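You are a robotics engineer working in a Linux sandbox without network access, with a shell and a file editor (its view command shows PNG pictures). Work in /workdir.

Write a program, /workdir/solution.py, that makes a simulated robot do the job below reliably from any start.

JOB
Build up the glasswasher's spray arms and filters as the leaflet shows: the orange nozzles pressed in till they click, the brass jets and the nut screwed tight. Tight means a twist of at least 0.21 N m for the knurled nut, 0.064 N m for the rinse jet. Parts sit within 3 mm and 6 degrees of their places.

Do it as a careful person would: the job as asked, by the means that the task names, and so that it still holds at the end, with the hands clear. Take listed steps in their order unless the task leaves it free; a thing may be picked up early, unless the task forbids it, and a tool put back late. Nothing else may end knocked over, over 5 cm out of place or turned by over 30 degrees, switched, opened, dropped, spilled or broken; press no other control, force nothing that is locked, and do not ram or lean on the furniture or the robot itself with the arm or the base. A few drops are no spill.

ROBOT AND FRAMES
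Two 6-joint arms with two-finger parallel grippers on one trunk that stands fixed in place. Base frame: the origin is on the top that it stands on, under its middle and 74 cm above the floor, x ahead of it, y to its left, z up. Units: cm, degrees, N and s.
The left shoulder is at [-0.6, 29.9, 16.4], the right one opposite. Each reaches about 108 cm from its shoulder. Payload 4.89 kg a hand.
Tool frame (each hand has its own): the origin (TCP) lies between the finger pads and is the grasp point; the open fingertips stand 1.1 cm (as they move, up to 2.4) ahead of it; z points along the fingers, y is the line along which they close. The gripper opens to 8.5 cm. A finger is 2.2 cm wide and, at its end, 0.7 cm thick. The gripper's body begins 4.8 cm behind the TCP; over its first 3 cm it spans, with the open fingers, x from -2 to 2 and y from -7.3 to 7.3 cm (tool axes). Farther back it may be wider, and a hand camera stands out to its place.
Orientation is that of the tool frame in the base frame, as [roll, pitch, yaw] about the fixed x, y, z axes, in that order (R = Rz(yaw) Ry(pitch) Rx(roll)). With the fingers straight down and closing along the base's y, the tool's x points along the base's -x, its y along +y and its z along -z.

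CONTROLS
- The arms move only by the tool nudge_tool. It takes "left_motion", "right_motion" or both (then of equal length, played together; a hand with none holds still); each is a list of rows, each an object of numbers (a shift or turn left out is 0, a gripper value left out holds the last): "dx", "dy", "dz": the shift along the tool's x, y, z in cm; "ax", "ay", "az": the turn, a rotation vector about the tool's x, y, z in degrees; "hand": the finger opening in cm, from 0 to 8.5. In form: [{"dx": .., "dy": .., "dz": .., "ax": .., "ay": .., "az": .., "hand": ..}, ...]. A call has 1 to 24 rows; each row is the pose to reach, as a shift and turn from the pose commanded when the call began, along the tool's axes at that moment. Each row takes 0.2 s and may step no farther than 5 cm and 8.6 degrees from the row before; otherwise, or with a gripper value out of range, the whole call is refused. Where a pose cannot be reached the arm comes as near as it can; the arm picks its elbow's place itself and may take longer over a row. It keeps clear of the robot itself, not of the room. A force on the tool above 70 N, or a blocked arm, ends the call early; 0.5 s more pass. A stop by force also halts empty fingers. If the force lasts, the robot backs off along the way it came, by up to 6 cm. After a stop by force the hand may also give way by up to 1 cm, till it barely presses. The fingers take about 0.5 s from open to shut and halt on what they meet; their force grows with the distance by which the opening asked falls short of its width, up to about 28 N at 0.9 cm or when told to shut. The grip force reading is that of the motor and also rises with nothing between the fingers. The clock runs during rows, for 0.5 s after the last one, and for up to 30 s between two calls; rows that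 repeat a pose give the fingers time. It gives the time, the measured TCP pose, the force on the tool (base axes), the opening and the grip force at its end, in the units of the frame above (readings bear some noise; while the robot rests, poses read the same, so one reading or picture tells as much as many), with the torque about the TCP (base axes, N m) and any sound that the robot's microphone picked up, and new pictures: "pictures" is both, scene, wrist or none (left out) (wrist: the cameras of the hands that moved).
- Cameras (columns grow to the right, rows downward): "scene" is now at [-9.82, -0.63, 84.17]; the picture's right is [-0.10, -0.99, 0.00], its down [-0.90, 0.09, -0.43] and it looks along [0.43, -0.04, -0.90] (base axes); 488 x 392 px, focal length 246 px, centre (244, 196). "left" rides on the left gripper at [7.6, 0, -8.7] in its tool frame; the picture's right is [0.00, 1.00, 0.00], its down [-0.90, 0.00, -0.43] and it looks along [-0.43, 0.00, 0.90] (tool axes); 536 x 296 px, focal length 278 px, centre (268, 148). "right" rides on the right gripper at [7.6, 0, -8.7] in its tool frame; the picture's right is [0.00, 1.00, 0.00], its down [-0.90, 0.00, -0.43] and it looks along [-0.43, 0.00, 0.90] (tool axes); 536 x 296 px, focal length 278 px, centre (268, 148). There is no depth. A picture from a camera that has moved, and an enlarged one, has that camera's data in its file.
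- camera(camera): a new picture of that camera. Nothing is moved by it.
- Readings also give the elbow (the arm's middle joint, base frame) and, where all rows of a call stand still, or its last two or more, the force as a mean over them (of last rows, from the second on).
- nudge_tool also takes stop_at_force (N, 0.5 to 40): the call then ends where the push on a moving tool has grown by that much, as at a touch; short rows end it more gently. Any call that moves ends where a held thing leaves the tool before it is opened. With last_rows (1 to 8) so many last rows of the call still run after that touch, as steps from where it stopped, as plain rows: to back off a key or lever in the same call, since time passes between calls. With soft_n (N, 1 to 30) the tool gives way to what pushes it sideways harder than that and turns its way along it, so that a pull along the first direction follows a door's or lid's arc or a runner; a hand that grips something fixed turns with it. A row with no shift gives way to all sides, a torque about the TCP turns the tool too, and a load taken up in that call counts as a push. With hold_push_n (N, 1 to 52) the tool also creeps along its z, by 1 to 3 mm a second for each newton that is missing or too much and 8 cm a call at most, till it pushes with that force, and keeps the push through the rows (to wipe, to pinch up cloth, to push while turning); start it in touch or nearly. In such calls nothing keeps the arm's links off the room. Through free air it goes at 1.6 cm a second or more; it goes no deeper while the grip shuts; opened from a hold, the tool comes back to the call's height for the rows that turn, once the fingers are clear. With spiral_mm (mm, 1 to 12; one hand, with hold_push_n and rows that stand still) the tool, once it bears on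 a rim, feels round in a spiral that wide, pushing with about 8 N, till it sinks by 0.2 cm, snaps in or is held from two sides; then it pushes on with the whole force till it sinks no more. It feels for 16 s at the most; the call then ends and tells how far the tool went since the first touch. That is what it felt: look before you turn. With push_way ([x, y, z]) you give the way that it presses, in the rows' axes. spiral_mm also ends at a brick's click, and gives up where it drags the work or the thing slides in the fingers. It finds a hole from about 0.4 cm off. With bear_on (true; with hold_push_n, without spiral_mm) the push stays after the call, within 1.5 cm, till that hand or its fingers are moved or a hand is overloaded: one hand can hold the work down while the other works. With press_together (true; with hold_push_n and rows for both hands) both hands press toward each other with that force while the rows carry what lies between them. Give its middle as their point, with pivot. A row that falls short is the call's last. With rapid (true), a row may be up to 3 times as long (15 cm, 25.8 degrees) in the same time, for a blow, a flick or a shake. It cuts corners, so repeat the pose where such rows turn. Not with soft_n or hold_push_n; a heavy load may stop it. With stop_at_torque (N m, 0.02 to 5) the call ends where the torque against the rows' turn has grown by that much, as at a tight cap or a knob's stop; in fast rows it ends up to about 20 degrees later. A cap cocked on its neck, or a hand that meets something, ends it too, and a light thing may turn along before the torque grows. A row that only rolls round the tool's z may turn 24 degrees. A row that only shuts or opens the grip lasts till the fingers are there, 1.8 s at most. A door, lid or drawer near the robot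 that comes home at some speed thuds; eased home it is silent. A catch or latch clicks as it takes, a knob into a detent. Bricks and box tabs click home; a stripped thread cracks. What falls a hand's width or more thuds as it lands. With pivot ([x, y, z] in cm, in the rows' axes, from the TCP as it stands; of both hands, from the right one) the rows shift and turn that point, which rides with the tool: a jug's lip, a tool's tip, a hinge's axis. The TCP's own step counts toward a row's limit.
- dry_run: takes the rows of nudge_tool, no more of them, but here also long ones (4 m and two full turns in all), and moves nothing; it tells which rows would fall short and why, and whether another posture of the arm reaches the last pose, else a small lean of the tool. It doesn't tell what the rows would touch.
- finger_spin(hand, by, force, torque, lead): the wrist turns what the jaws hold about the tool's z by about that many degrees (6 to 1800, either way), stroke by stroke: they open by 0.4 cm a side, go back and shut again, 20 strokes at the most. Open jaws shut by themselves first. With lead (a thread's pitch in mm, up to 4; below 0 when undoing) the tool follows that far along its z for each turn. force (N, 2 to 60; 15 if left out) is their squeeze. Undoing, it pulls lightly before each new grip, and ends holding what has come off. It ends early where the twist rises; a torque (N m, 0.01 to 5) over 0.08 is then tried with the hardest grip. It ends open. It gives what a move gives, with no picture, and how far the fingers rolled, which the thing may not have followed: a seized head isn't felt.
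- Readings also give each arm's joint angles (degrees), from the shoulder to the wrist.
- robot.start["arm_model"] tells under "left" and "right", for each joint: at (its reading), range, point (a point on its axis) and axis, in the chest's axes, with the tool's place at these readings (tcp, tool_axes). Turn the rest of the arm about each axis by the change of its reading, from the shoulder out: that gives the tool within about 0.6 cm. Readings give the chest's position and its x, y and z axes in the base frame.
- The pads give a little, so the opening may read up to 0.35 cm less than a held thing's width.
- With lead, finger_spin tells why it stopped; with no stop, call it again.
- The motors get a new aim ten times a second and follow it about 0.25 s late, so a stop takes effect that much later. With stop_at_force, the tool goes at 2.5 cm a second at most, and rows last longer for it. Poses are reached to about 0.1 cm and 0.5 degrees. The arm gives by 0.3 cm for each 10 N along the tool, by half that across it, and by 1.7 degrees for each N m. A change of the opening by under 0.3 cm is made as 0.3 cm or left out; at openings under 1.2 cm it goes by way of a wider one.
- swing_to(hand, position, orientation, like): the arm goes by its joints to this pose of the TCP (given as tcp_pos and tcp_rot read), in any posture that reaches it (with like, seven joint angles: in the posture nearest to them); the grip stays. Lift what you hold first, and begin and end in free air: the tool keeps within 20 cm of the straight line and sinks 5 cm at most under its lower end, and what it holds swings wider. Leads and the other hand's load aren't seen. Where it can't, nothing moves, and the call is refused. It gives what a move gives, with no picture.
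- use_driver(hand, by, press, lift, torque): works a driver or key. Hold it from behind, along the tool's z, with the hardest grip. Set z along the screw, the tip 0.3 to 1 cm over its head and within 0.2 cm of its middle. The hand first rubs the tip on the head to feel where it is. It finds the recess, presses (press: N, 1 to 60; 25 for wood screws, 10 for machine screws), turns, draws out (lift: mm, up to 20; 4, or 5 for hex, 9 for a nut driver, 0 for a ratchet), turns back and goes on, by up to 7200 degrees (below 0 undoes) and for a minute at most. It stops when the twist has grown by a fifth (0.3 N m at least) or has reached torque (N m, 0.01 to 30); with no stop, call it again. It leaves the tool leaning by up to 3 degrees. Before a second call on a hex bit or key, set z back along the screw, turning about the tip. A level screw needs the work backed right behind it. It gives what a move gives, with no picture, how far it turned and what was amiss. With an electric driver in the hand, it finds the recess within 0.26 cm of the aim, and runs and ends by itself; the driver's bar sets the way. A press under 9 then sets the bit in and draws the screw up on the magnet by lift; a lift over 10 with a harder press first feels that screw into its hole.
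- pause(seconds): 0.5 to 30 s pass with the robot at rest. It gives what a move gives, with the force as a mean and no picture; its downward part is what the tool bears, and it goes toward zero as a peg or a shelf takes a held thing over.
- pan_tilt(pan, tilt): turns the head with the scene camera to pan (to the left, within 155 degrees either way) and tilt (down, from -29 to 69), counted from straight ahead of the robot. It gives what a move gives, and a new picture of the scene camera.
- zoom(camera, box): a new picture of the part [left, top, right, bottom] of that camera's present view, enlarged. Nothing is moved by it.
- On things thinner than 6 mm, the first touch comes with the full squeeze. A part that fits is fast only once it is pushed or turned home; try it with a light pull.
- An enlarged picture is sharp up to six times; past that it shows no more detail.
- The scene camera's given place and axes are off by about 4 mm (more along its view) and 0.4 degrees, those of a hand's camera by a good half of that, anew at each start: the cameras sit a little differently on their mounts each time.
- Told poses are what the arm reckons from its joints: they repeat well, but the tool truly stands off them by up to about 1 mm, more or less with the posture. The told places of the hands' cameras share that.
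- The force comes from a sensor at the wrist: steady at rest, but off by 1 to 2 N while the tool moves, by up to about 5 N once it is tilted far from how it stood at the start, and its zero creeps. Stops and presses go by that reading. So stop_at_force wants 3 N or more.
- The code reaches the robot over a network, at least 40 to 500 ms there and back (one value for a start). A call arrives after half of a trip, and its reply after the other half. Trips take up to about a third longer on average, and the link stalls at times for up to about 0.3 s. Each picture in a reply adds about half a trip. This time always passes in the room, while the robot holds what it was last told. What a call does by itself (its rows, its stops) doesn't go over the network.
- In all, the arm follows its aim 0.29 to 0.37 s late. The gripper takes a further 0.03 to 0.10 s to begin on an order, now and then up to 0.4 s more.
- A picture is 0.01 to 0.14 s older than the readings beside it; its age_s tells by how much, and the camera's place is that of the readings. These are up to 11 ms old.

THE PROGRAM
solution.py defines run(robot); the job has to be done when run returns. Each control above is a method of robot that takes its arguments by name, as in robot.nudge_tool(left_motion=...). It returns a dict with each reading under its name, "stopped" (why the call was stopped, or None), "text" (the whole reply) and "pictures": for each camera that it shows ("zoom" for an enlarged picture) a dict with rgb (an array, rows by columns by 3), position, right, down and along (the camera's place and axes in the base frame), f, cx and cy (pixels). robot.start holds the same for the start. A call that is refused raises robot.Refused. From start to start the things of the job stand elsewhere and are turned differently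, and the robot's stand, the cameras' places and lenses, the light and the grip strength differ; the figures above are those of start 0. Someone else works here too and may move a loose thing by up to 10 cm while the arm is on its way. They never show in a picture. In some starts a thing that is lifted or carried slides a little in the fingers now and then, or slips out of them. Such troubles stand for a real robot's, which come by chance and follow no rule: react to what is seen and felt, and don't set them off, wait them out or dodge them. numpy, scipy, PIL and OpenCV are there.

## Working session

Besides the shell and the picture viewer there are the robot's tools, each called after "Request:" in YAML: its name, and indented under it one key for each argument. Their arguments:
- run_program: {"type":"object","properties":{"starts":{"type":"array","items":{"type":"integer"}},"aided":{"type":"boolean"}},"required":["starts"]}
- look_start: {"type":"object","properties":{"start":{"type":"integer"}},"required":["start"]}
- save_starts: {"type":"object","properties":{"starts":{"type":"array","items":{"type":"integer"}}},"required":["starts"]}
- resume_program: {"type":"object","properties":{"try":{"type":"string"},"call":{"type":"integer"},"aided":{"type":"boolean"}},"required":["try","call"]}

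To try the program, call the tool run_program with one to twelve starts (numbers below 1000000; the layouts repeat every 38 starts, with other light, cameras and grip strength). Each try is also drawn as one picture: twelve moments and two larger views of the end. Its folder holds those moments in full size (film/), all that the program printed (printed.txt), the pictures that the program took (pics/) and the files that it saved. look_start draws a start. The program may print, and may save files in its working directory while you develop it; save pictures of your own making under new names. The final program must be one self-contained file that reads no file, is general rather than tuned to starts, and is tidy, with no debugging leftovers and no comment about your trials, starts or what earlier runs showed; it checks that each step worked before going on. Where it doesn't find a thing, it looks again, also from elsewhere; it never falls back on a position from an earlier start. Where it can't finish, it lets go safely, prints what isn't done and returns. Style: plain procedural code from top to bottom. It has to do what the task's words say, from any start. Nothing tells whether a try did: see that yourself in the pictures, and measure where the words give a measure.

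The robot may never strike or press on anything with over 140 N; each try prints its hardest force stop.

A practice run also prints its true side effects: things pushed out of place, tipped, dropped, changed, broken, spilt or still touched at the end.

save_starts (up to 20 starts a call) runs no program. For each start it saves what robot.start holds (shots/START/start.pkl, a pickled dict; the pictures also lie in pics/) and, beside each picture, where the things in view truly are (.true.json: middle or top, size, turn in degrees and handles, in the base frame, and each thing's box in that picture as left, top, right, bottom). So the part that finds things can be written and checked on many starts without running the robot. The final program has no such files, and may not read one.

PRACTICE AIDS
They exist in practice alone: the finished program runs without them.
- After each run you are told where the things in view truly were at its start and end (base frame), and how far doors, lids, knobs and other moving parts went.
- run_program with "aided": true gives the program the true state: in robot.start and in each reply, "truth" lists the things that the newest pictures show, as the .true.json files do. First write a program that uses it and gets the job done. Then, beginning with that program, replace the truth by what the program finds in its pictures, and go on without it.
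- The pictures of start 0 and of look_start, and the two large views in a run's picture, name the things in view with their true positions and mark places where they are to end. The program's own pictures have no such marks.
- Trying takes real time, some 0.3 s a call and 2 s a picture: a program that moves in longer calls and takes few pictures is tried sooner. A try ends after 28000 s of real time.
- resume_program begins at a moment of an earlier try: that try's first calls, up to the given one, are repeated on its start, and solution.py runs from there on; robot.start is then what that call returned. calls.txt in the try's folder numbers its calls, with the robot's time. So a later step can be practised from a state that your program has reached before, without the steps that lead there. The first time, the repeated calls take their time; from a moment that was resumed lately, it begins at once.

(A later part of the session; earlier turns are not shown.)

```bash
cd /workdir; cat dev/p2_motion.py dev/p3_camera.py
```

```text
# ---------------------------------------------------------------- moving

class Setback(Exception):
    """A step did not go as planned and has to be tried afresh."""


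def note(reply):
    READ.update(reply)
    HEARD.extend(re.findall(r"heard:.*(snap|click)", reply.get("text", "")))
    return reply


def opening_now(hand):
    return float(np.clip(READ[hand + "_gripper_width"], 0, 8.5))


def grips_something(hand):
    return opening_now(hand) > ASKED[hand] + 0.5


def resync(hand):
    """Take the measured pose for the commanded one, after a call that left it unknown."""
    AIM[hand], AIM_WEIGHT[hand] = tool_now(hand), 1


def send(robot, hand, poses, opening=None, **options):
    """One call of the arm through these poses."""
    start, back = AIM[hand], inverse(AIM[hand])
    rows = [dict(zip(("dx", "dy", "dz", "ax", "ay", "az"), map(float, to_twist(back @ pose)))) for pose in poses]
    if opening is not None:
        ASKED[hand] = rows[0]["hand"] = float(np.clip(opening, 0, 8.5))
    reply = note(robot.nudge_tool(**{hand + "_motion": rows}, **options))
    AIM[hand] = poses[-1]
    if reply["stopped"] and "stop_at_force" in options:
        way = (poses[-1] - start)[:3, 3]
        AIM[hand] = shift(*way * ((tool_now(hand) - start)[:3, 3] @ way) / (way @ way + 1e-9)) @ start
    elif reply["stopped"] or "hold_push_n" in options:
        resync(hand)
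    trace(hand, poses, opening, options, reply)  #D
    if hand in HELD and not grips_something(hand):
        raise Setback("the %s slipped from the fingers" % PARTS[HELD[hand][0]])
    return reply


def line(start, end, step=4.0):
    twist = to_twist(inverse(start) @ end)
    count = int(max(length(twist[:3]) / step, length(twist[3:]) / 7.0)) + 1
    return [start @ from_twist(twist * (i + 1) / count) for i in range(count)]


def follow(robot, hand, poses):
    """Move through free air; the readings, averaged over moves, keep the commanded pose known."""
    poses = poses + poses[-1:]
    for first in range(0, len(poses), 24):
        reply = send(robot, hand, poses[first:first + 24])
        if reply["stopped"]:
            raise Setback("a move was stopped: %s" % reply["stopped"])
    error = to_twist(inverse(AIM[hand]) @ tool_now(hand))
    if length(error[:3]) > 0.25 or length(error[3:]) > 1:
        log("resync", hand, rd(error))  #D
        return resync(hand)
    AIM_WEIGHT[hand] = min(AIM_WEIGHT[hand] + 1, 6)
    AIM[hand] = AIM[hand] @ from_twist(error / AIM_WEIGHT[hand])


def slide(robot, hand, goal, step=4.0):
    follow(robot, hand, line(AIM[hand], goal, step))


def feel_toward(robot, hand, goal, force, step):
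    """Move slowly toward a pose; tells whether a push of that force ended the move."""
    poses = line(AIM[hand], goal, step) + [goal]
    return any(send(robot, hand, poses[first:first + 24], stop_at_force=force)["stopped"]
               for first in range(0, len(poses), 24))


def line_up(robot, hand, goal, tip):
    """Come down to a pose. The arm moves in steps of about 1 mm; a slight lean makes up for that at the tip."""
    slide(robot, hand, shift(z=0.5) @ goal, 1.0)
    send(robot, hand, line(AIM[hand], goal, 0.2) + [goal])
    for _ in range(3):
        actual = tool_now(hand)
        miss = (carry(goal, tip) - carry(actual, tip)) * (1, 1, 0)
        log("  line up", rd(miss[:2], 3))  #D
        if length(miss) < 0.025:
            break
        lever = carry(actual, tip) - actual[:3, 3]
        lean = np.clip(np.degrees(np.cross(lever, miss) / (lever @ lever)), -1.2, 1.2)
        pose = from_twist(np.r_[0, 0, 0, lean]) @ AIM[hand]
        pose[:3, 3] = np.r_[np.clip(actual[:2, 3], goal[:2, 3] - 0.06, goal[:2, 3] + 0.06), goal[2, 3]]
        send(robot, hand, [pose] * 3)


def joint_path(hand, start, end, fineness=1):
    count = int(np.abs(end - start).max() / 7.0) + 1
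    while True:
        poses = [arm_frames(hand, q)[3] for q in np.linspace(start, end, count + 1)]
        worst = max(max(length(a[:3, 3] - b[:3, 3]) / 4.5,
                        np.degrees(np.arccos(min(1, (np.sum(a[:3, :3] * b[:3, :3]) - 1) / 2))) / 7.8)
                    for a, b in zip(poses, poses[1:]))
        if worst <= 1:
            return np.linspace(start, end, count * fineness + 1)[1:]
        count = int(count * worst) + 1


def carried_balls(hand, opening):
    balls = hand_balls(opening)
    if hand in HELD:
        name, in_hand = HELD[hand]
        balls = np.r_[balls, moved_balls(in_hand, part_balls(WORLD[name]["kind"]))]
    return balls


def route(hand, goal):
    """Joint angles of way points to the goal, as low and direct as there is room for."""
    balls, pack = carried_balls(hand, opening_now(hand)), obstacles(hand, idle=joints_now(OTHER[hand]))
    ends = [joints_now(hand), goal]
    tools = [arm_frames(hand, q)[3] for q in ends]
    gaps = [clearance(hand, tool, balls, pack, q) for tool, q in zip(tools, ends)]

    def free(start, end):
        for q in RANDOM.permutation(joint_path(hand, start, end, 3)):
            tool = arm_frames(hand, q)[3]
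            wanted = min(1.5, *(gap - 0.2 + 0.15 * length(tool[:3, 3] - near[:3, 3]) for gap, near in zip(gaps, tools)))
            if clearance(hand, tool, balls, pack, q) < wanted:
                return False
        return True

    lowest = min(tool[2, 3] for tool in tools)
    for attempt in range(400):
        height = lowest + (3 * attempt if attempt < 9 else RANDOM.uniform(0, 32))
        stray = 0 if attempt < 9 else min(8.0, attempt / 10)
        ways = [shift(*RANDOM.normal(0, stray, 2), max(0, height - tool[2, 3])) @ tool for tool in tools]
        ways = [joints_for(hand, way) if length(way[:3, 3] - tool[:3, 3]) > 0.1 else q
                for way, tool, q in zip(ways, tools, ends)]
        if attempt >= 9 and attempt % 2:
            middle = shift(RANDOM.uniform(18, 42), RANDOM.uniform(-30, 30), max(height, 18))
            ways.insert(1, joints_for(hand, middle @ downward(RANDOM.uniform(-180, 180))))
        ways = ends[:1] + [q for q in ways if q is not None] + ends[1:]
        legs = [(a, b) for a, b in zip(ways, ways[1:]) if np.abs(a - b).max() > 0]
        if all(free(a, b) for a, b in legs):
            return legs
    raise Setback("no free way for the %s arm" % hand)


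def swing(robot, hand, goal):
    poses = [arm_frames(hand, q)[3] for a, b in route(hand, goal) for q in joint_path(hand, a, b)]
    follow(robot, hand, line(AIM[hand], poses[0]) + poses[1:])
    if np.abs(joints_now(hand) - goal).max() > 8:
        raise Setback("the %s arm fell short" % hand)


def park(robot, hand):
    if np.abs(joints_now(hand) - PARKED).max() > 8:
        swing(robot, hand, PARKED)


def travel(robot, hand, goal):
    park(robot, OTHER[hand])
    q = joints_for(hand, goal)
    if q is None:
        raise Setback("a pose is out of reach")
    swing(robot, hand, q)


def set_fingers(robot, hand, opening):
    send(robot, hand, [AIM[hand]] * 2, opening)


# ---------------------------------------------------------------- taking pictures

def as_view(picture, camera):
    pose = shift(*picture["position"])
    pose[:3, :3] = np.column_stack([picture["right"], picture["down"], picture["along"]])
    return dict(rgb=np.asarray(picture["rgb"], "f4"), told=pose, camera=camera, f=picture["f"],
                centre=np.array([picture["cx"], picture["cy"]]) - 0.5)


def eye_pose(view):
    return view["told"] @ LENS.get(view["camera"], np.eye(4))


def project(view, points):
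    seen = carry(inverse(eye_pose(view)), points)
    return view["centre"] + view["f"] * seen[..., :2] / np.maximum(seen[..., 2:], 0.1)


def at_height(view, pixels, height):
    """Where the rays through these pixels meet a level plane."""
    eye = eye_pose(view)
    flat = (np.asarray(pixels, float) - view["centre"]) / view["f"]
    rays = flat @ eye[:3, :2].T + eye[:3, 2]
    return eye[:3, 3] + rays * (height - eye[2, 3]) / np.minimum(rays[..., 2:], -1e-3)


def enlarge(robot, camera, box_):
    picture = robot.zoom(camera=camera, box=[float(v) for v in box_])["pictures"]["zoom"]
    return as_view(picture, camera)


def close_up(robot, hand, point, radius):
    """A hand camera's picture of all within a radius of a point."""
    whole = READ["wide"][hand]
    seen = carry(inverse(tool_now(hand) @ CAMERA @ LENS.get(hand, np.eye(4))), point)
    size = np.array(whole["rgb"].shape[1::-1])
    half = size / 2 * np.clip(2 * whole["f"] * radius / seen[2] / size[1], 1 / 6, 1)
    middle = np.clip(size / 2 + whole["f"] * seen[:2] / seen[2], half, size - half)
    view = enlarge(robot, hand, np.r_[middle - half, middle + half])
    view["blockers"] = placed(finger_solids(opening_now(hand)), tool_now(hand))
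    return view


def overview(robot):
    """The table from the head, pieced together from enlarged pictures, with both arms out of the way."""
    for hand in SIDE:
        park(robot, hand)
    whole = as_view(note(robot.pan_tilt(pan=0, tilt=66))["pictures"]["scene"], "scene")
    size = np.array(whole["rgb"].shape[1::-1])
    corners = project(whole, [(x, y, 0) for x in (6, 64) for y in (-52, 46)])
    low, high = np.maximum(corners.min(0), 0).astype(int), np.minimum(corners.max(0), size).astype(int)
    tile = size // 6
    centre = (whole["centre"] + 0.5 - low) * 6 - 0.5
    columns, rows = np.meshgrid(*(np.arange(n, dtype="f4") for n in (high - low) * 6))
    total, weights = np.zeros(rows.shape + (3,), "f4"), np.full(rows.shape, 1e-6, "f4")
    counts = np.ceil((high - low) / (tile - 3)).astype(int)
    for left in np.linspace(low[0], high[0] - tile[0], counts[0]).astype(int):
        for top in np.linspace(low[1], high[1] - tile[1], counts[1]).astype(int):
            piece = enlarge(robot, "scene", (left, top, left + tile[0], top + tile[1]))
            small = whole["rgb"][top:top + tile[1], left:left + tile[0]]
            ratios = (small + 1) / (cv2.resize(piece["rgb"], tuple(tile), interpolation=cv2.INTER_AREA) + 1)
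            scale = piece["f"] / whole["f"] / 6
            u, v = ((grid - c) * scale + own for grid, c, own in zip((columns, rows), centre, piece["centre"]))
            weight = np.clip(np.minimum(np.minimum(u, size[0] - 1 - u), np.minimum(v, size[1] - 1 - v)), 0, 20)
            shown = cv2.remap(piece["rgb"], u.astype("f4"), v.astype("f4"), cv2.INTER_LINEAR)
            total += shown * np.median(ratios, (0, 1)) * weight[..., None]
            weights += weight
    return dict(whole, rgb=total / weights[..., None], f=whole["f"] * 6, centre=centre, whole=whole)


def looking_at(point, yaw, tilt, distance):
    """The tool's pose that has a point in the middle of its camera's picture."""
    return shift(*point) @ downward(yaw, tilt) @ shift(*-carry(CAMERA, (0, 0, distance)))


def unrest(name):
    """A chance cost that grows with each setback, so that the next try goes another way."""
    return RANDOM.uniform(0, TRIES.get(name, 0) / 2)


def viewpoints(hand, point, name=None, distance=19.0):
    """Two free poses from which the hand's camera sees a point from well apart, as (cost, poses)."""
    balls, pack = carried_balls(hand, opening_now(hand)), obstacles(hand)
    sight = obstacles(hand, without=[name])
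    options = []
    for tilt, extra in ((0, 0), (0, 6), (-20, 3), (20, 3), (35, 6)):
        for yaw in range(0, 360, 20):
            tool = looking_at(point, yaw, tilt, distance + extra)
            if clearance(hand, tool, balls, pack) < 1.0:
                continue
            eye, q = (tool @ CAMERA)[:3, 3], joints_for(hand, tool)
            ray = np.linspace(point + (0, 0, 0.8), eye, 20)[2:]
            hidden = min(distances(ray, sight).min(), distances(ray, packed(arm_balls(hand, q)[1])).min()) < 0.8
            cost = abs(tilt) / 20 + extra / 6 + abs(q[5]) / 120 + 4 * hidden + 2 * unrest(name)
            options.append((cost, tool, eye - point))
    pairs = [(a[0] + b[0] + max(0, 36 - angle(a[2], b[2])) / 4, [a[1], b[1]])
             for i, a in enumerate(options) for b in options[:i] if angle(a[2], b[2]) > 15]
    return min(pairs, key=lambda pair: pair[0], default=(99, []))


def look_round(robot, point, radius, distance, name=None, favoured=None):
    """Move the better placed hand to two sides of a point, and give a close picture at each."""
    options = {hand: viewpoints(hand, point, name, distance) for hand in SIDE if hand not in HELD}
    hand = min(options, key=lambda either: options[either][0] + 3 * (either != favoured))
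    for tool in options[hand][1]:
        travel(robot, hand, tool)
        yield close_up(robot, hand, point, radius)
```

```bash
cd /workdir; cat dev/p4_vision.py dev/p5_find.py
```

```text
# ---------------------------------------------------------------- fitting shapes to pictures

def outline(core, radius):
    """Points round a sweep's core, each with its outward direction."""
    count = 3 if radius < 0.3 else 6 if radius < 1.3 else 9
    if core.any():
        count = 2 if radius < 0.5 else 4
    points, outward = [], []
    for quarter in range(4):
        angles = (quarter + (np.arange(count) + 0.5) / count) * np.pi / 2
        corner = core * np.sign([np.cos(angles[0]), np.sin(angles[0])])
        points += [corner] * count
        outward += [(np.cos(a), np.sin(a)) for a in angles]
        following = corner * ((-1, 1), (1, -1))[quarter % 2]
        span = length(following - corner)
        along = 0 if span == 0 else int(2.5 * np.sqrt(span)) + 1
        points += [corner + (following - corner) * (i + 0.5) / along for i in range(along)]
        outward += [(np.cos((quarter + 1) * np.pi / 2), np.sin((quarter + 1) * np.pi / 2))] * along
    return np.array(points), np.array(outward)


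def sweep_edges(profile, core, pose, eye):
    """Points, tangents, outward directions and outline flags of the edges that face an eye."""
    eye = carry(inverse(pose), eye)
    base, out = outline(core, profile[1:-1, 0].max())
    steps = np.diff(profile, axis=0)
    slopes = np.c_[steps[:, 1], -steps[:, 0]] / length(steps)[:, None]
    rims = np.dstack([base + profile[:, :1, None] * out, np.repeat(profile[:, 1:], len(out), 1)])
    normals = np.dstack([slopes[:, :1, None] * out, np.repeat(slopes[:, 1:], len(out), 1)])
    facing = ((eye - rims[:-1]) * normals).sum(2)
    before, after = facing[:-1] > 0, facing[1:] > 0
    convex = (steps[:-1, 0] * steps[1:, 1] - steps[:-1, 1] * steps[1:, 0] > 0)[:, None]
    shown = np.where(convex, before | after, before & after)
    tangents = np.broadcast_to(np.c_[-out[:, 1], out[:, 0], np.zeros(len(out))], rims[1:-1].shape)
    edges = [(rims[1:-1][shown], tangents[shown], (normals[:-1] + normals[1:])[shown], (before != after)[shown])]
    for band in range(1, len(steps) - 1):
        if slopes[band, 0] > 0.5 and length(steps[band]) > 0.3:
            for k in np.flatnonzero(facing[band] * np.roll(facing[band], 1) < 0):
                share = facing[band, k] / (facing[band, k] - facing[band, k - 1])
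                ends = rims[band:band + 2, k] * (1 - share) + rims[band:band + 2, k - 1] * share
                count = int(5 * np.sqrt(length(steps[band])))
                edges.append((ends[0] + (ends[1] - ends[0]) * (np.arange(count)[:, None] + 0.5) / count,
                              np.tile(ends[1] - ends[0], (count, 1)), np.tile(normals[band, k], (count, 1)),
                              np.ones(count, bool)))
    points, tangents, outward, flags = (np.concatenate(column) for column in zip(*edges))
    return carry(pose, points), tangents @ pose[:3, :3].T, outward @ pose[:3, :3].T, flags


def seen_edges(view, kind, pose, blockers=(), anywhere=False):
    """A shape's unhidden edge points in its own frame, their pixels, their normals there and outline flags."""
    shape = SHAPES[kind]
    camera = inverse(pose) @ eye_pose(view)
    points, tangents, outward, flags = (np.concatenate(column) for column in zip(
        *(sweep_edges(*one, camera[:3, 3]) for one in shape["sweeps"])))
    rays = camera[:3, 3] - points
    rays /= length(rays)[:, None]
    reach = np.arange(40) * (0.1 + 0.007 * np.arange(40)) + 0.2
    pack = packed(shape["solids"] + placed(list(blockers), inverse(pose)))
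    depth = distances((points + reach[:, None, None] * rays).reshape(-1, 3), pack).reshape(len(reach), -1).min(0)
    across = np.cross(tangents, rays)
    across = (across * np.sign((across * outward).sum(1))[:, None]) @ camera[:3, :2]
    pixels = project(view, carry(pose, points))
    inside = ((pixels > 3) & (pixels < np.array(view["rgb"].shape[1::-1]) - 4)).all(1)
    shown = (depth > -0.05) & (inside | anywhere) & (length(across) > 1e-3)
    return points[shown], pixels[shown], across[shown] / length(across[shown])[:, None], flags[shown]


def smoothed(view, blur):
    cache = view.setdefault("cache", {})
    if blur not in cache:
        cache[blur] = cv2.GaussianBlur(view["rgb"], (0, 0), blur)
    return cache[blur]


def ramp(values, low, high):
    return np.clip((values - low) / (high - low), 0, 1)


HUES = {"wash nozzle": (10, 29), "rinse jet": (33, 56), "thrust washer": (-14, 7), "fine sieve": (100, 155),
        "board": (200, 232)}


def tint(kind, rgb):
    """A measure that is higher on this kind of thing than round it."""
    if kind in HUES:
        hue, saturation, _ = np.moveaxis(cv2.cvtColor(rgb + 3, cv2.COLOR_RGB2HSV), -1, 0)
        low, high = HUES[kind]
        off = np.abs((hue - (low + high) / 2 + 180) % 360 - 180) - (high - low) / 2
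        return ramp(off, 5, -1) * ramp(saturation, 0.3, 0.55)
    if kind in ("spacer sleeve", "knurled nut"):
        return -np.log(rgb.max(-1) + 10)
    return np.log(rgb[..., 0] + 10) * (kind not in ("overflow pipe", "filter cup", "leaflet"))


def edge_table(view, kind, pixels, normals, flags, step, half=20):
    """For each edge point, how much each place along its normal looks like that edge."""
    image = smoothed(view, 0.7 * step)
    offsets = np.arange(-half - 1, half + 2) * step
    profiles = 0
    for aside in (-1.5, 0, 1.5):
        grid = pixels[:, None] + offsets[:, None] * normals[:, None] + aside * step * normals[:, None, ::-1] * (-1, 1)
        profiles = profiles + cv2.remap(image, grid.astype("f4"), None, cv2.INTER_LINEAR,
                                        borderMode=cv2.BORDER_REPLICATE) / 3
    level = ndimage.uniform_filter1d(profiles.mean(2), 9, axis=1)[:, 1:-1] + 30
    contrast = length(profiles[:, 2:] - profiles[:, :-2]) / level
    table = contrast / (contrast + 0.15)
    shade = tint(kind, profiles)
    fall = shade[:, :-2] - shade[:, 2:]
    table += 0.5 * flags[:, None] * fall / (np.abs(fall) + 0.2)
    return table - ndimage.uniform_filter1d(table, 15, axis=1) * 0.7, contrast


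def edge_slopes(view, pose, points, normals):
    """Pixels by which edges move along their normals for a twist of the thing, and for one of the camera."""
    own = inverse(eye_pose(view)) @ pose
    seen = carry(own, points)
    pull = view["f"] / seen[:, 2:] * np.c_[normals, -(normals * seen[:, :2]).sum(1) / seen[:, 2]]
    turned = pull @ own[:3, :3]
    return (np.c_[turned, np.radians(np.cross(points, turned))], -np.c_[pull, np.radians(np.cross(seen, pull))])


def nearest_peaks(table, contrast, within):
    """Offsets of the edges nearest to the model's, and how far each is to be trusted."""
    half = table.shape[1] // 2
    peaks = (contrast >= np.roll(contrast, 1, 1)) & (contrast > np.roll(contrast, -1, 1))
    worth = np.where(peaks, table, 0) * np.exp(-0.5 * ((np.arange(2 * half + 1) - half) / within) ** 2)
    best, rows = worth[:, 1:-1].argmax(1) + 1, np.arange(len(table))
    a, b, c = (contrast[rows, best + i] for i in (-1, 0, 1))
    offsets = best - half + np.clip(0.5 * (a - c) / np.minimum(a - 2 * b + c, -1e-6), -0.5, 0.5)
    return offsets, np.clip(worth[rows, best], 0, 0.3) / 0.3


def edge_data(view, kind, pose, step, blockers):
    points, pixels, normals, flags = seen_edges(view, kind, pose, list(blockers) + view.get("blockers", []))
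    if len(points) < 8:
        return None
    table, contrast = edge_table(view, kind, pixels, normals, flags, step)
    return (table, contrast, np.where(flags, 1.0, 0.6), *(s / step for s in edge_slopes(view, pose, points, normals)))


def pixel_scale(view, pose):
    return view["f"] / max(1.0, carry(inverse(eye_pose(view)), pose[:3, 3])[2])


def fit(views, kind, pose, spread, reach, blockers=(), stray=0.0):
    """The pose that best explains the views' edges, the least share of edges found in a view, and their weight.

    spread is how far each part of the twist is expected to be off, reach how far the edges may be, in cm.
    """
    spread, start = np.array(spread, float) + 1e-6, pose
    pose = pose @ from_twist(RANDOM.normal(0, spread * stray))
    for share in (1.0, 0.5, 0.25) if reach else ():
        data = [edge_data(view, kind, pose, max(1, round(pixel_scale(view, pose) * reach * share / 14)), blockers)
                for view in views]
        if not any(data):
            break
        table, _, weights, slopes, _ = (np.concatenate(column) for column in zip(*filter(None, data)))
        so_far, rows = to_twist(inverse(start) @ pose), np.arange(len(table))
        mean, scatter = np.zeros(6), np.diag((spread * share) ** 2)
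        for blur in (3, 2.5, 2, 1.5, 1.2, 1, 0.7, 0.7):
            twists = np.r_[[mean], RANDOM.multivariate_normal(mean, scatter, 250, method="eigh")]
            places = np.clip(np.rint(twists @ slopes.T).astype(int) + 20, 0, 40)
            scores = ndimage.gaussian_filter1d(table, blur, axis=1)[rows, places] @ weights / weights.sum()
            best = twists[np.argsort(0.002 * (((twists + so_far) / spread) ** 2).sum(1) - scores)[:25]]
            mean, scatter = best.mean(0), 0.75 * np.cov(best.T) + 0.25 * scatter
        pose = pose @ from_twist(mean)
    for within in (3.0, 2.0, 1.5, 1.5):
        data = [edge_data(view, kind, pose, 1 + (pixel_scale(view, pose) > 70), blockers) for view in views]
        if not any(data):
            break
        table, contrast, weights, slopes, _ = (np.concatenate(column) for column in zip(*filter(None, data)))
        offsets, trust = nearest_peaks(table, contrast, within)
        weighted = slopes.T * weights * trust / 10
        pose = pose @ from_twist(np.linalg.solve(weighted @ slopes + np.diag(spread ** -2),
                                                 weighted @ offsets - to_twist(inverse(start) @ pose) / spread ** 2))
    found = [(nearest_peaks(one[0], one[1], 1.5)[1] @ one[2], one[2].sum()) if one else (0, 1) for one in data]
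    return pose, min(seen / due for seen, due in found), sum(seen - 0.45 * due for seen, due in found)


def best_fit(views, kind, pose, spread, reach, blockers=()):
    """The best of several fits from different beginnings, as (pose, match)."""
    fits = []
    for attempt in range(12):
        fits.append(fit(views, kind, pose, spread, reach / (1 + attempt % 2), blockers, min(1.0, attempt // 2 / 2)))
        best = max(fits, key=lambda one: one[2])
        if attempt >= 2 and best[1] > 0.82:
            break
    keepfit(views, kind, pose, spread, reach, blockers, best)  #D
    return best[:2]


def calibrate(views, things):
    """Correct the cameras' told poses, and the poses of things, till all views agree."""
    cameras = sorted({view["camera"] for view in views})
    spread = np.concatenate([spread for _, spread in things] + [[0.25] * 3 + [0.25] * 3] * len(cameras)) + 1e-6
    so_far = np.zeros(len(spread))
    for step, within in ((3, 6), (3, 4), (2, 4), (2, 3), (1, 3), (1, 2), (1, 1.5), (1, 1.5)):
        matrix, vector = np.diag(spread ** -2), -so_far / spread ** 2
        for view in views:
            for i, (thing, _) in enumerate(things):
                data = edge_data(view, thing["kind"], thing["pose"], step, ())
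                if data:
                    offsets, trust = nearest_peaks(data[0], data[1], within)
                    slopes = np.zeros((len(offsets), len(spread)))
                    j = len(things) + cameras.index(view["camera"])
                    slopes[:, 6 * i:6 * i + 6], slopes[:, 6 * j:6 * j + 6] = data[3:]
                    weighted = slopes.T * data[2] * trust / 10
                    matrix, vector = matrix + weighted @ slopes, vector + weighted @ offsets
        change = np.linalg.solve(matrix, vector)
        so_far += change
        twists = [from_twist(twist) for twist in change.reshape(-1, 6)]
        for (thing, _), twist in zip(things, twists):
            thing["pose"] = thing["pose"] @ twist
        for camera, twist in zip(cameras, twists[len(things):]):
            LENS[camera] = LENS.get(camera, np.eye(4)) @ twist


# ---------------------------------------------------------------- finding things

PARTS = {kind: kind for kind in ("overflow pipe", "filter cup", "fine sieve", "bearing ring", "wash arm",
                                 "spacer sleeve", "rinse arm", "thrust washer", "knurled nut")}
PARTS.update({"wash nozzle %d" % (i + 1): "wash nozzle" for i in range(6)})
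PARTS.update({"rinse jet %d" % (i + 1): "rinse jet" for i in range(4)})
TWO_SIDED = ("overflow pipe", "bearing ring", "spacer sleeve", "thrust washer")


def middle_of(kind):
    shape = SHAPES[kind]
    return np.array([0, 0, (shape["low"] + shape["high"]) / 2 if "low" in shape else HUB_TOP])


def place_of(thing):
    return carry(thing["pose"], middle_of(thing["kind"]))


def lean_of(pose):
    return angle(pose[:3, 2], np.array([0, 0, 1.0]))


def floor_at(points):
    """The height of the table, the board or the plate under points."""
    points = np.asarray(points, float)
    heights = np.zeros(points.shape[:-1])
    for name, half, top in (("board", (14, 36), BOARD_TOP), ("plate", (9, 14), PLATE_TOP)):
        if name in WORLD:
            over = (np.abs(carry(inverse(WORLD[name]["pose"]), points)[..., :2]) < half).all(-1)
            heights = np.where(over, WORLD[name]["pose"][2, 3] + top, heights)
    return heights


def resting(kind, yaw, lean):
    """A part's pose at rest on the plane z = 0, with its middle over the origin."""
    pose = turn("z", yaw) @ turn("y", lean) @ shift(*-middle_of(kind))
    if "tubes" not in SHAPES[kind]:
        return shift(z=middle_of(kind)[2]) @ pose
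    corners = [(x, 0, z) for outer, _, low, high in SHAPES[kind]["tubes"] for z in (low, high) for x in (-outer, outer)]
    return shift(z=-carry(pose, corners)[:, 2].min()) @ pose


def settled(kind, pose):
    """A pose made exact where the part plainly rests flat; a part that is alike at both ends points up."""
    if kind not in PARTS.values():
        return pose
    middle = carry(pose, middle_of(kind))
    if kind in TWO_SIDED and pose[2, 2] < 0:
        pose = pose @ shift(z=SHAPES[kind]["high"]) @ turn("x", 180)
    for lean in (0, 90, 180):
        yaw = heading(pose[:3, 2] if lean == 90 else pose[:3, 0])
        flat = shift(*middle[:2], floor_at(middle)) @ resting(kind, yaw, lean)
        if abs(lean_of(pose) - lean) < 5 and length(carry(flat, middle_of(kind)) - middle) < 0.4:
            return flat
    return pose


def on_the_level(pose, sideways, yaw):
    """The spread of a twist that keeps a thing's height and lean."""
    return np.r_[sideways * np.sqrt(1.0001 - pose[2, :3] ** 2), yaw * np.abs(pose[2, :3])]


def ways_to_rest(kind, toppled):
    """The headings and leans in which a part is looked for."""
    if "tubes" not in SHAPES[kind]:
        return [(yaw, 0) for yaw in np.arange(0, 360 if kind == "plate" else 180, 2.5)]
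    lying = [(yaw, 109 if kind == "fine sieve" else 90) for yaw in range(0, 360, 18)]
    if kind in ("wash nozzle", "rinse jet"):
        return [(0, 0), (0, 180)] + lying
    leaning = [(yaw, lean) for lean in (20, 42) for yaw in range(0, 360, 45)] * (kind != "overflow pipe")
    return [(0, 0)] + leaning + (lying + [(0, 180)]) * toppled


def rescaled(view, factor):
    rgb = cv2.resize(smoothed(view, max(0.3, 0.4 / factor)), None, fx=factor, fy=factor)
    return dict(view, rgb=rgb, f=view["f"] * factor, centre=(view["centre"] + 0.5) * factor - 0.5, cache={})


def direction_maps(view, kind):
    """How much each pixel looks like an inner edge, or like the outline, for 16 directions of its normal."""
    image = smoothed(view, 0.8)
    level = cv2.blur(image.mean(2), (7, 7)) + 30
    slopes = [cv2.Sobel(image, -1, *order) / 4 for order in ((1, 0), (0, 1))]
    shade = cv2.GaussianBlur(tint(kind, image).astype("f4"), (0, 0), 0.6)
    falls = [cv2.Sobel(shade, -1, *order) / -4 for order in ((1, 0), (0, 1))]
    directions = [(float(np.cos(a)), float(np.sin(a))) for a in np.arange(16) * np.pi / 8]
    contrast = [length(c * slopes[0] + s * slopes[1]) / level for c, s in directions[:8]]
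    edges = [one / (one + 0.15) for one in contrast]
    inner = [cv2.GaussianBlur(edges[i] - 0.7 * edges[i - 4], (0, 0), 0.8) for i in range(8)] * 2
    fall = [c * falls[0] + s * falls[1] for c, s in directions]
    outer = [one + cv2.GaussianBlur(0.5 * f / (np.abs(f) + 0.2), (0, 0), 0.8) for one, f in zip(inner, fall)]
    return np.array([0.6 * one for one in inner] + outer, "f4")


def likely_pixels(view, kind, scale):
    """Where the middle of this kind of thing may be, by colour or by darkness."""
    image = smoothed(view, 0.8)
    if kind in HUES:
        return cv2.GaussianBlur(tint(kind, image), (0, 0), 0.6 * scale) > 0.15
    square = np.ones((int(6 * scale),) * 2, "u1")
    if kind == "bearing ring":
        ratio = (cv2.morphologyEx(image.min(2), cv2.MORPH_OPEN, square) + 5) / (image.min(2) + 5)
        return cv2.GaussianBlur(ratio, (0, 0), scale) < 0.93
    ratio = (image.max(2) + 5) / (cv2.morphologyEx(image.max(2), cv2.MORPH_CLOSE, square) + 5)
    if kind == "overflow pipe":
        return ratio > 0
    return cv2.GaussianBlur(ratio, (0, 0), (0.3 if "arm" in kind else 0.8) * scale) < 0.8


def in_sight(view, points):
    """Which points lie on the table with nothing big between them and the camera."""
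    solids = ROOM[1:] + view.get("blockers", [])
    if "leaflet" in WORLD:
        solids = solids + placed(SHAPES["leaflet"]["solids"], WORLD["leaflet"]["pose"])
    if "board" in WORLD:
        solids = solids + placed([TRAY], WORLD["board"]["pose"])
    rays = eye_pose(view)[:3, 3] - points
    rays /= length(rays)[:, None]
    pack = packed(solids)
    unhidden = [distances(points + reach * rays, pack) > -0.9 for reach in (0, 2, 5, 8, 11, 15)]
    return np.all(unhidden, 0) & (points[:, 1] > -50)


def candidates(view, kind, count, near=None, toppled=False):
    """The poses at which a kind's edges match a picture best; near is (point, radius) to search only there."""
    reference = np.array([33.0, 0, 0]) if near is None else near[0]
    scale = 14 if kind in ("wash nozzle", "rinse jet") else 10 if "tubes" in SHAPES[kind] else 6
    view = rescaled(view, scale / pixel_scale(view, shift(*reference)))
    rows, columns = np.nonzero(likely_pixels(view, kind, scale)[::2, ::2])
    pixels = np.c_[columns, rows] * 2
    rise = middle_of(kind)[2] - SHAPES[kind].get("low", 0)
    points = at_height(view, pixels, BOARD_TOP + rise)
    floors = floor_at(points)
    points = at_height(view, pixels, floors[:, None] + rise)
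    allowed = np.ones(len(points), bool) if near is None else length((points - near[0])[:, :2]) < near[1]
    allowed[allowed] = in_sight(view, points[allowed])
    pixels, points, floors = pixels[allowed], points[allowed], floors[allowed]
    maps = np.pad(direction_maps(view, kind), ((0, 0), (120, 120), (120, 120)))
    cell_size = length(eye_pose(view)[:3, 3] - reference) / (6 if scale > 6 else 3)
    cells = np.rint((points - reference)[:, :2] / cell_size) @ (1, 100)
    found = []
    for cell in np.unique(cells):
        own = np.flatnonzero(cells == cell)
        centre = points[own].mean(0)
        for yaw, lean in ways_to_rest(kind, toppled):
            rest = resting(kind, yaw, lean)
            lift = carry(rest, middle_of(kind))[2]
            pose = shift(*centre[:2], floors[own].mean()) @ rest
            _, edge, normals, flags = seen_edges(dict(view, blockers=[]), kind, pose, anywhere=True)
            few = slice(None, None, len(edge) // 70 + 1)
            offsets = np.rint(edge - project(view, carry(pose, middle_of(kind))))[few].astype(int).clip(-119, 119) + 120
            layers = np.rint(np.arctan2(normals[:, 1], normals[:, 0]) * 8 / np.pi).astype(int) % 16 + 16 * flags
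            scores = maps[layers[few], pixels[own, 1:] + offsets[:, 1], pixels[own, :1] + offsets[:, 0]].mean(1)
            for _ in range(3):
                best = own[scores.argmax()]
                spot = at_height(view, pixels[best], floors[best] + lift)
                found.append((scores.max(), shift(*spot[:2], floors[best]) @ rest))
                scores[length(pixels[own] - pixels[best]) < scale] = -1
    chosen = []
    for score, pose in sorted(found, key=lambda pair: -pair[0]):
        same = [other for other in chosen
                if length((carry(pose, middle_of(kind)) - carry(other, middle_of(kind)))[:2]) < 1]
        if score > 0.05 and len(chosen) < count and len(same) < (3 if near is None else 6) and all(
                angle(pose[:3, 2], other[:3, 2]) > 30 for other in same):
            chosen.append(pose)
    return chosen


def freedom(kind, sideways, upward, lean):
    """The spread of a part's twist: turned parts have no turn of their own."""
    if "tubes" in SHAPES[kind]:
        return [sideways, sideways, max(sideways, upward), lean, lean, 0]
    return [sideways, sideways, upward, lean / 10, lean / 10, 2 * sideways + 0.5]


def find_board(view):
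    rows, columns = np.nonzero(cv2.GaussianBlur(tint("board", smoothed(view, 2)), (0, 0), 2)[::3, ::3] > 0.3)
    points = at_height(view, np.c_[columns, rows] * 3, BOARD_TOP)[:, :2]
    blue = np.histogram2d(*points.T, bins=(np.arange(0, 71), np.arange(-60, 61)))[0] > 3
    covered = ndimage.uniform_filter(blue.astype(float), (28, 72), mode="constant")
    if covered.max() < 0.25:
        raise Setback("the parts board is not to be seen")
    middle = np.argwhere(covered > covered.max() - 0.005).mean(0) - (0, 60)
    (x, y), _, yaw = cv2.minAreaRect(points[(np.abs(points - middle) < (17, 39)).all(1)].astype("f4"))
    pose = fit([view], "board", shift(x, y) @ turn("z", (yaw + 45) % 90 - 45), [1, 1, 0.3, 0, 0, 1], 2)[0]
    pose[2, 3] = 0
    WORLD["board"] = dict(kind="board", pose=pose)


def find_leaflet(view):
    pose = WORLD["board"]["pose"] @ shift(26)
    for offsets, reach in (([(x, y) for x in (-4, 0, 4) for y in range(-15, 16, 3)], 3),
                           ([(x, 0) for x in np.arange(-3, 3.1, 0.5)], 0.7)):
        fits = [fit([view, view["whole"]], "leaflet", pose @ shift(*offset), [reach / 2] * 2 + [0, 0, 0, 2], reach)
                for offset in offsets]
        pose = max(fits, key=lambda one: one[2])[0]
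    WORLD["leaflet"] = dict(kind="leaflet", pose=pose)


def find_plate(view):
    found = sightings(view, "plate", 3, (WORLD["board"]["pose"][:3, 3], 24))
    if not found or found[0][0] < 0.4:
        raise Setback("the sump plate is not to be seen")
    pose = found[0][1]
    WORLD["plate"] = dict(kind="plate", pose=shift(*pose[:2, 3], BOARD_TOP) @ turn("z", heading(pose[:3, 0])))


def sightings(view, kind, count, near=None, toppled=False):
    """Candidates fitted to the picture, as (match, pose), the best first."""
    fits = [fit([view], kind, pose, freedom(kind, 0.2, 0.2, 6), 0.5)
            for pose in candidates(view, kind, count, near, toppled)]
    return sorted(((match, settled(kind, pose)) for pose, match, _ in fits), key=lambda pair: -pair[0])


def assign(view, wanted, near=None):
    """Find the wanted parts in a picture, none of them where a known part is, and note them."""
    eye = eye_pose(view)[:3, 3]
    taken = [place_of(thing) for name, thing in WORLD.items() if name not in wanted and name in PARTS]
    spots, best = [], {}
    for kind in sorted({PARTS[name] for name in wanted}):
        names = [name for name in PARTS if PARTS[name] == kind]
        for match, pose in sightings(view, kind, 5 + 3 * len(names), near, any(map(TRIES.get, names))):
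            place = carry(pose, middle_of(kind))
            ray = (eye - place) / length(eye - place)
            match *= 0.85 ** sum(other == kind and length(place - point) < 1.5 for other, point in REFUTED)
            if match > 0.68 and not any(length(np.cross(ray, other - place)) < 1.1 for other in taken):
                if not any(length((place - spot)[:2]) < 1.3 for spot in spots):
                    spots.append(place)
                best.setdefault((kind, np.argmin([length((place - spot)[:2]) for spot in spots])), (match, pose))
    matches = np.array([[best.get((PARTS[name], i), (0,))[0] for i in range(len(spots))] for name in wanted])
    for name in wanted:
        WORLD.pop(name, None)
    for row, column in zip(*linear_sum_assignment(matches ** 3, maximize=True)):
        if matches[row, column]:
            WORLD[wanted[row]] = dict(kind=PARTS[wanted[row]], pose=best[PARTS[wanted[row]], column][1])
            WORLD[wanted[row]]["match"] = matches[row, column]  #D


def neighbours(name, point, within=10):
    """The solids of the other things near a point."""
    solids = [solid for other, thing in WORLD.items() if other != name and thing["kind"] != "leaflet"
              and other not in [held for held, _ in HELD.values()]
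              for solid in placed(SHAPES[thing["kind"]]["solids"], thing["pose"])] + ROOM[4:6]
    return [solid for solid in solids if distances(point[None], packed([solid]))[0] < within]


def measure(views, name):
    """A part's pose from close pictures, and the share of its edges that the worse of them shows."""
    thing = WORLD[name]
    kind, place = thing["kind"], place_of(thing)
    blockers = [solid for solid in neighbours(name, place) if solid[1][0] > 2 or solid[1][2] > 1.5]
    guesses = [thing["pose"]] + [pose for view in views for pose in candidates(view, kind, 4, (place, 1.3), True)]
    fits = []
    for reach in (0.9, 0.5):
        fits += [fit(views, kind, guess, freedom(kind, 0.4 * reach, 0.5 * reach, 9 * reach), reach, blockers)
                 for guess in guesses]
        best = [pose for pose, _, _ in sorted(fits, key=lambda one: -one[2])[:3]]
        guesses = best + [pose @ shift(z=height) @ turn("x", 180) for pose in best
                          for height in {SHAPES[kind]["high"], 2 * middle_of(kind)[2]}]
    pose, match, _ = fit(views, kind, best[0], freedom(kind, 0.1, 0.1, 3), 0.25, blockers)
    return settled(kind, pose), match
```

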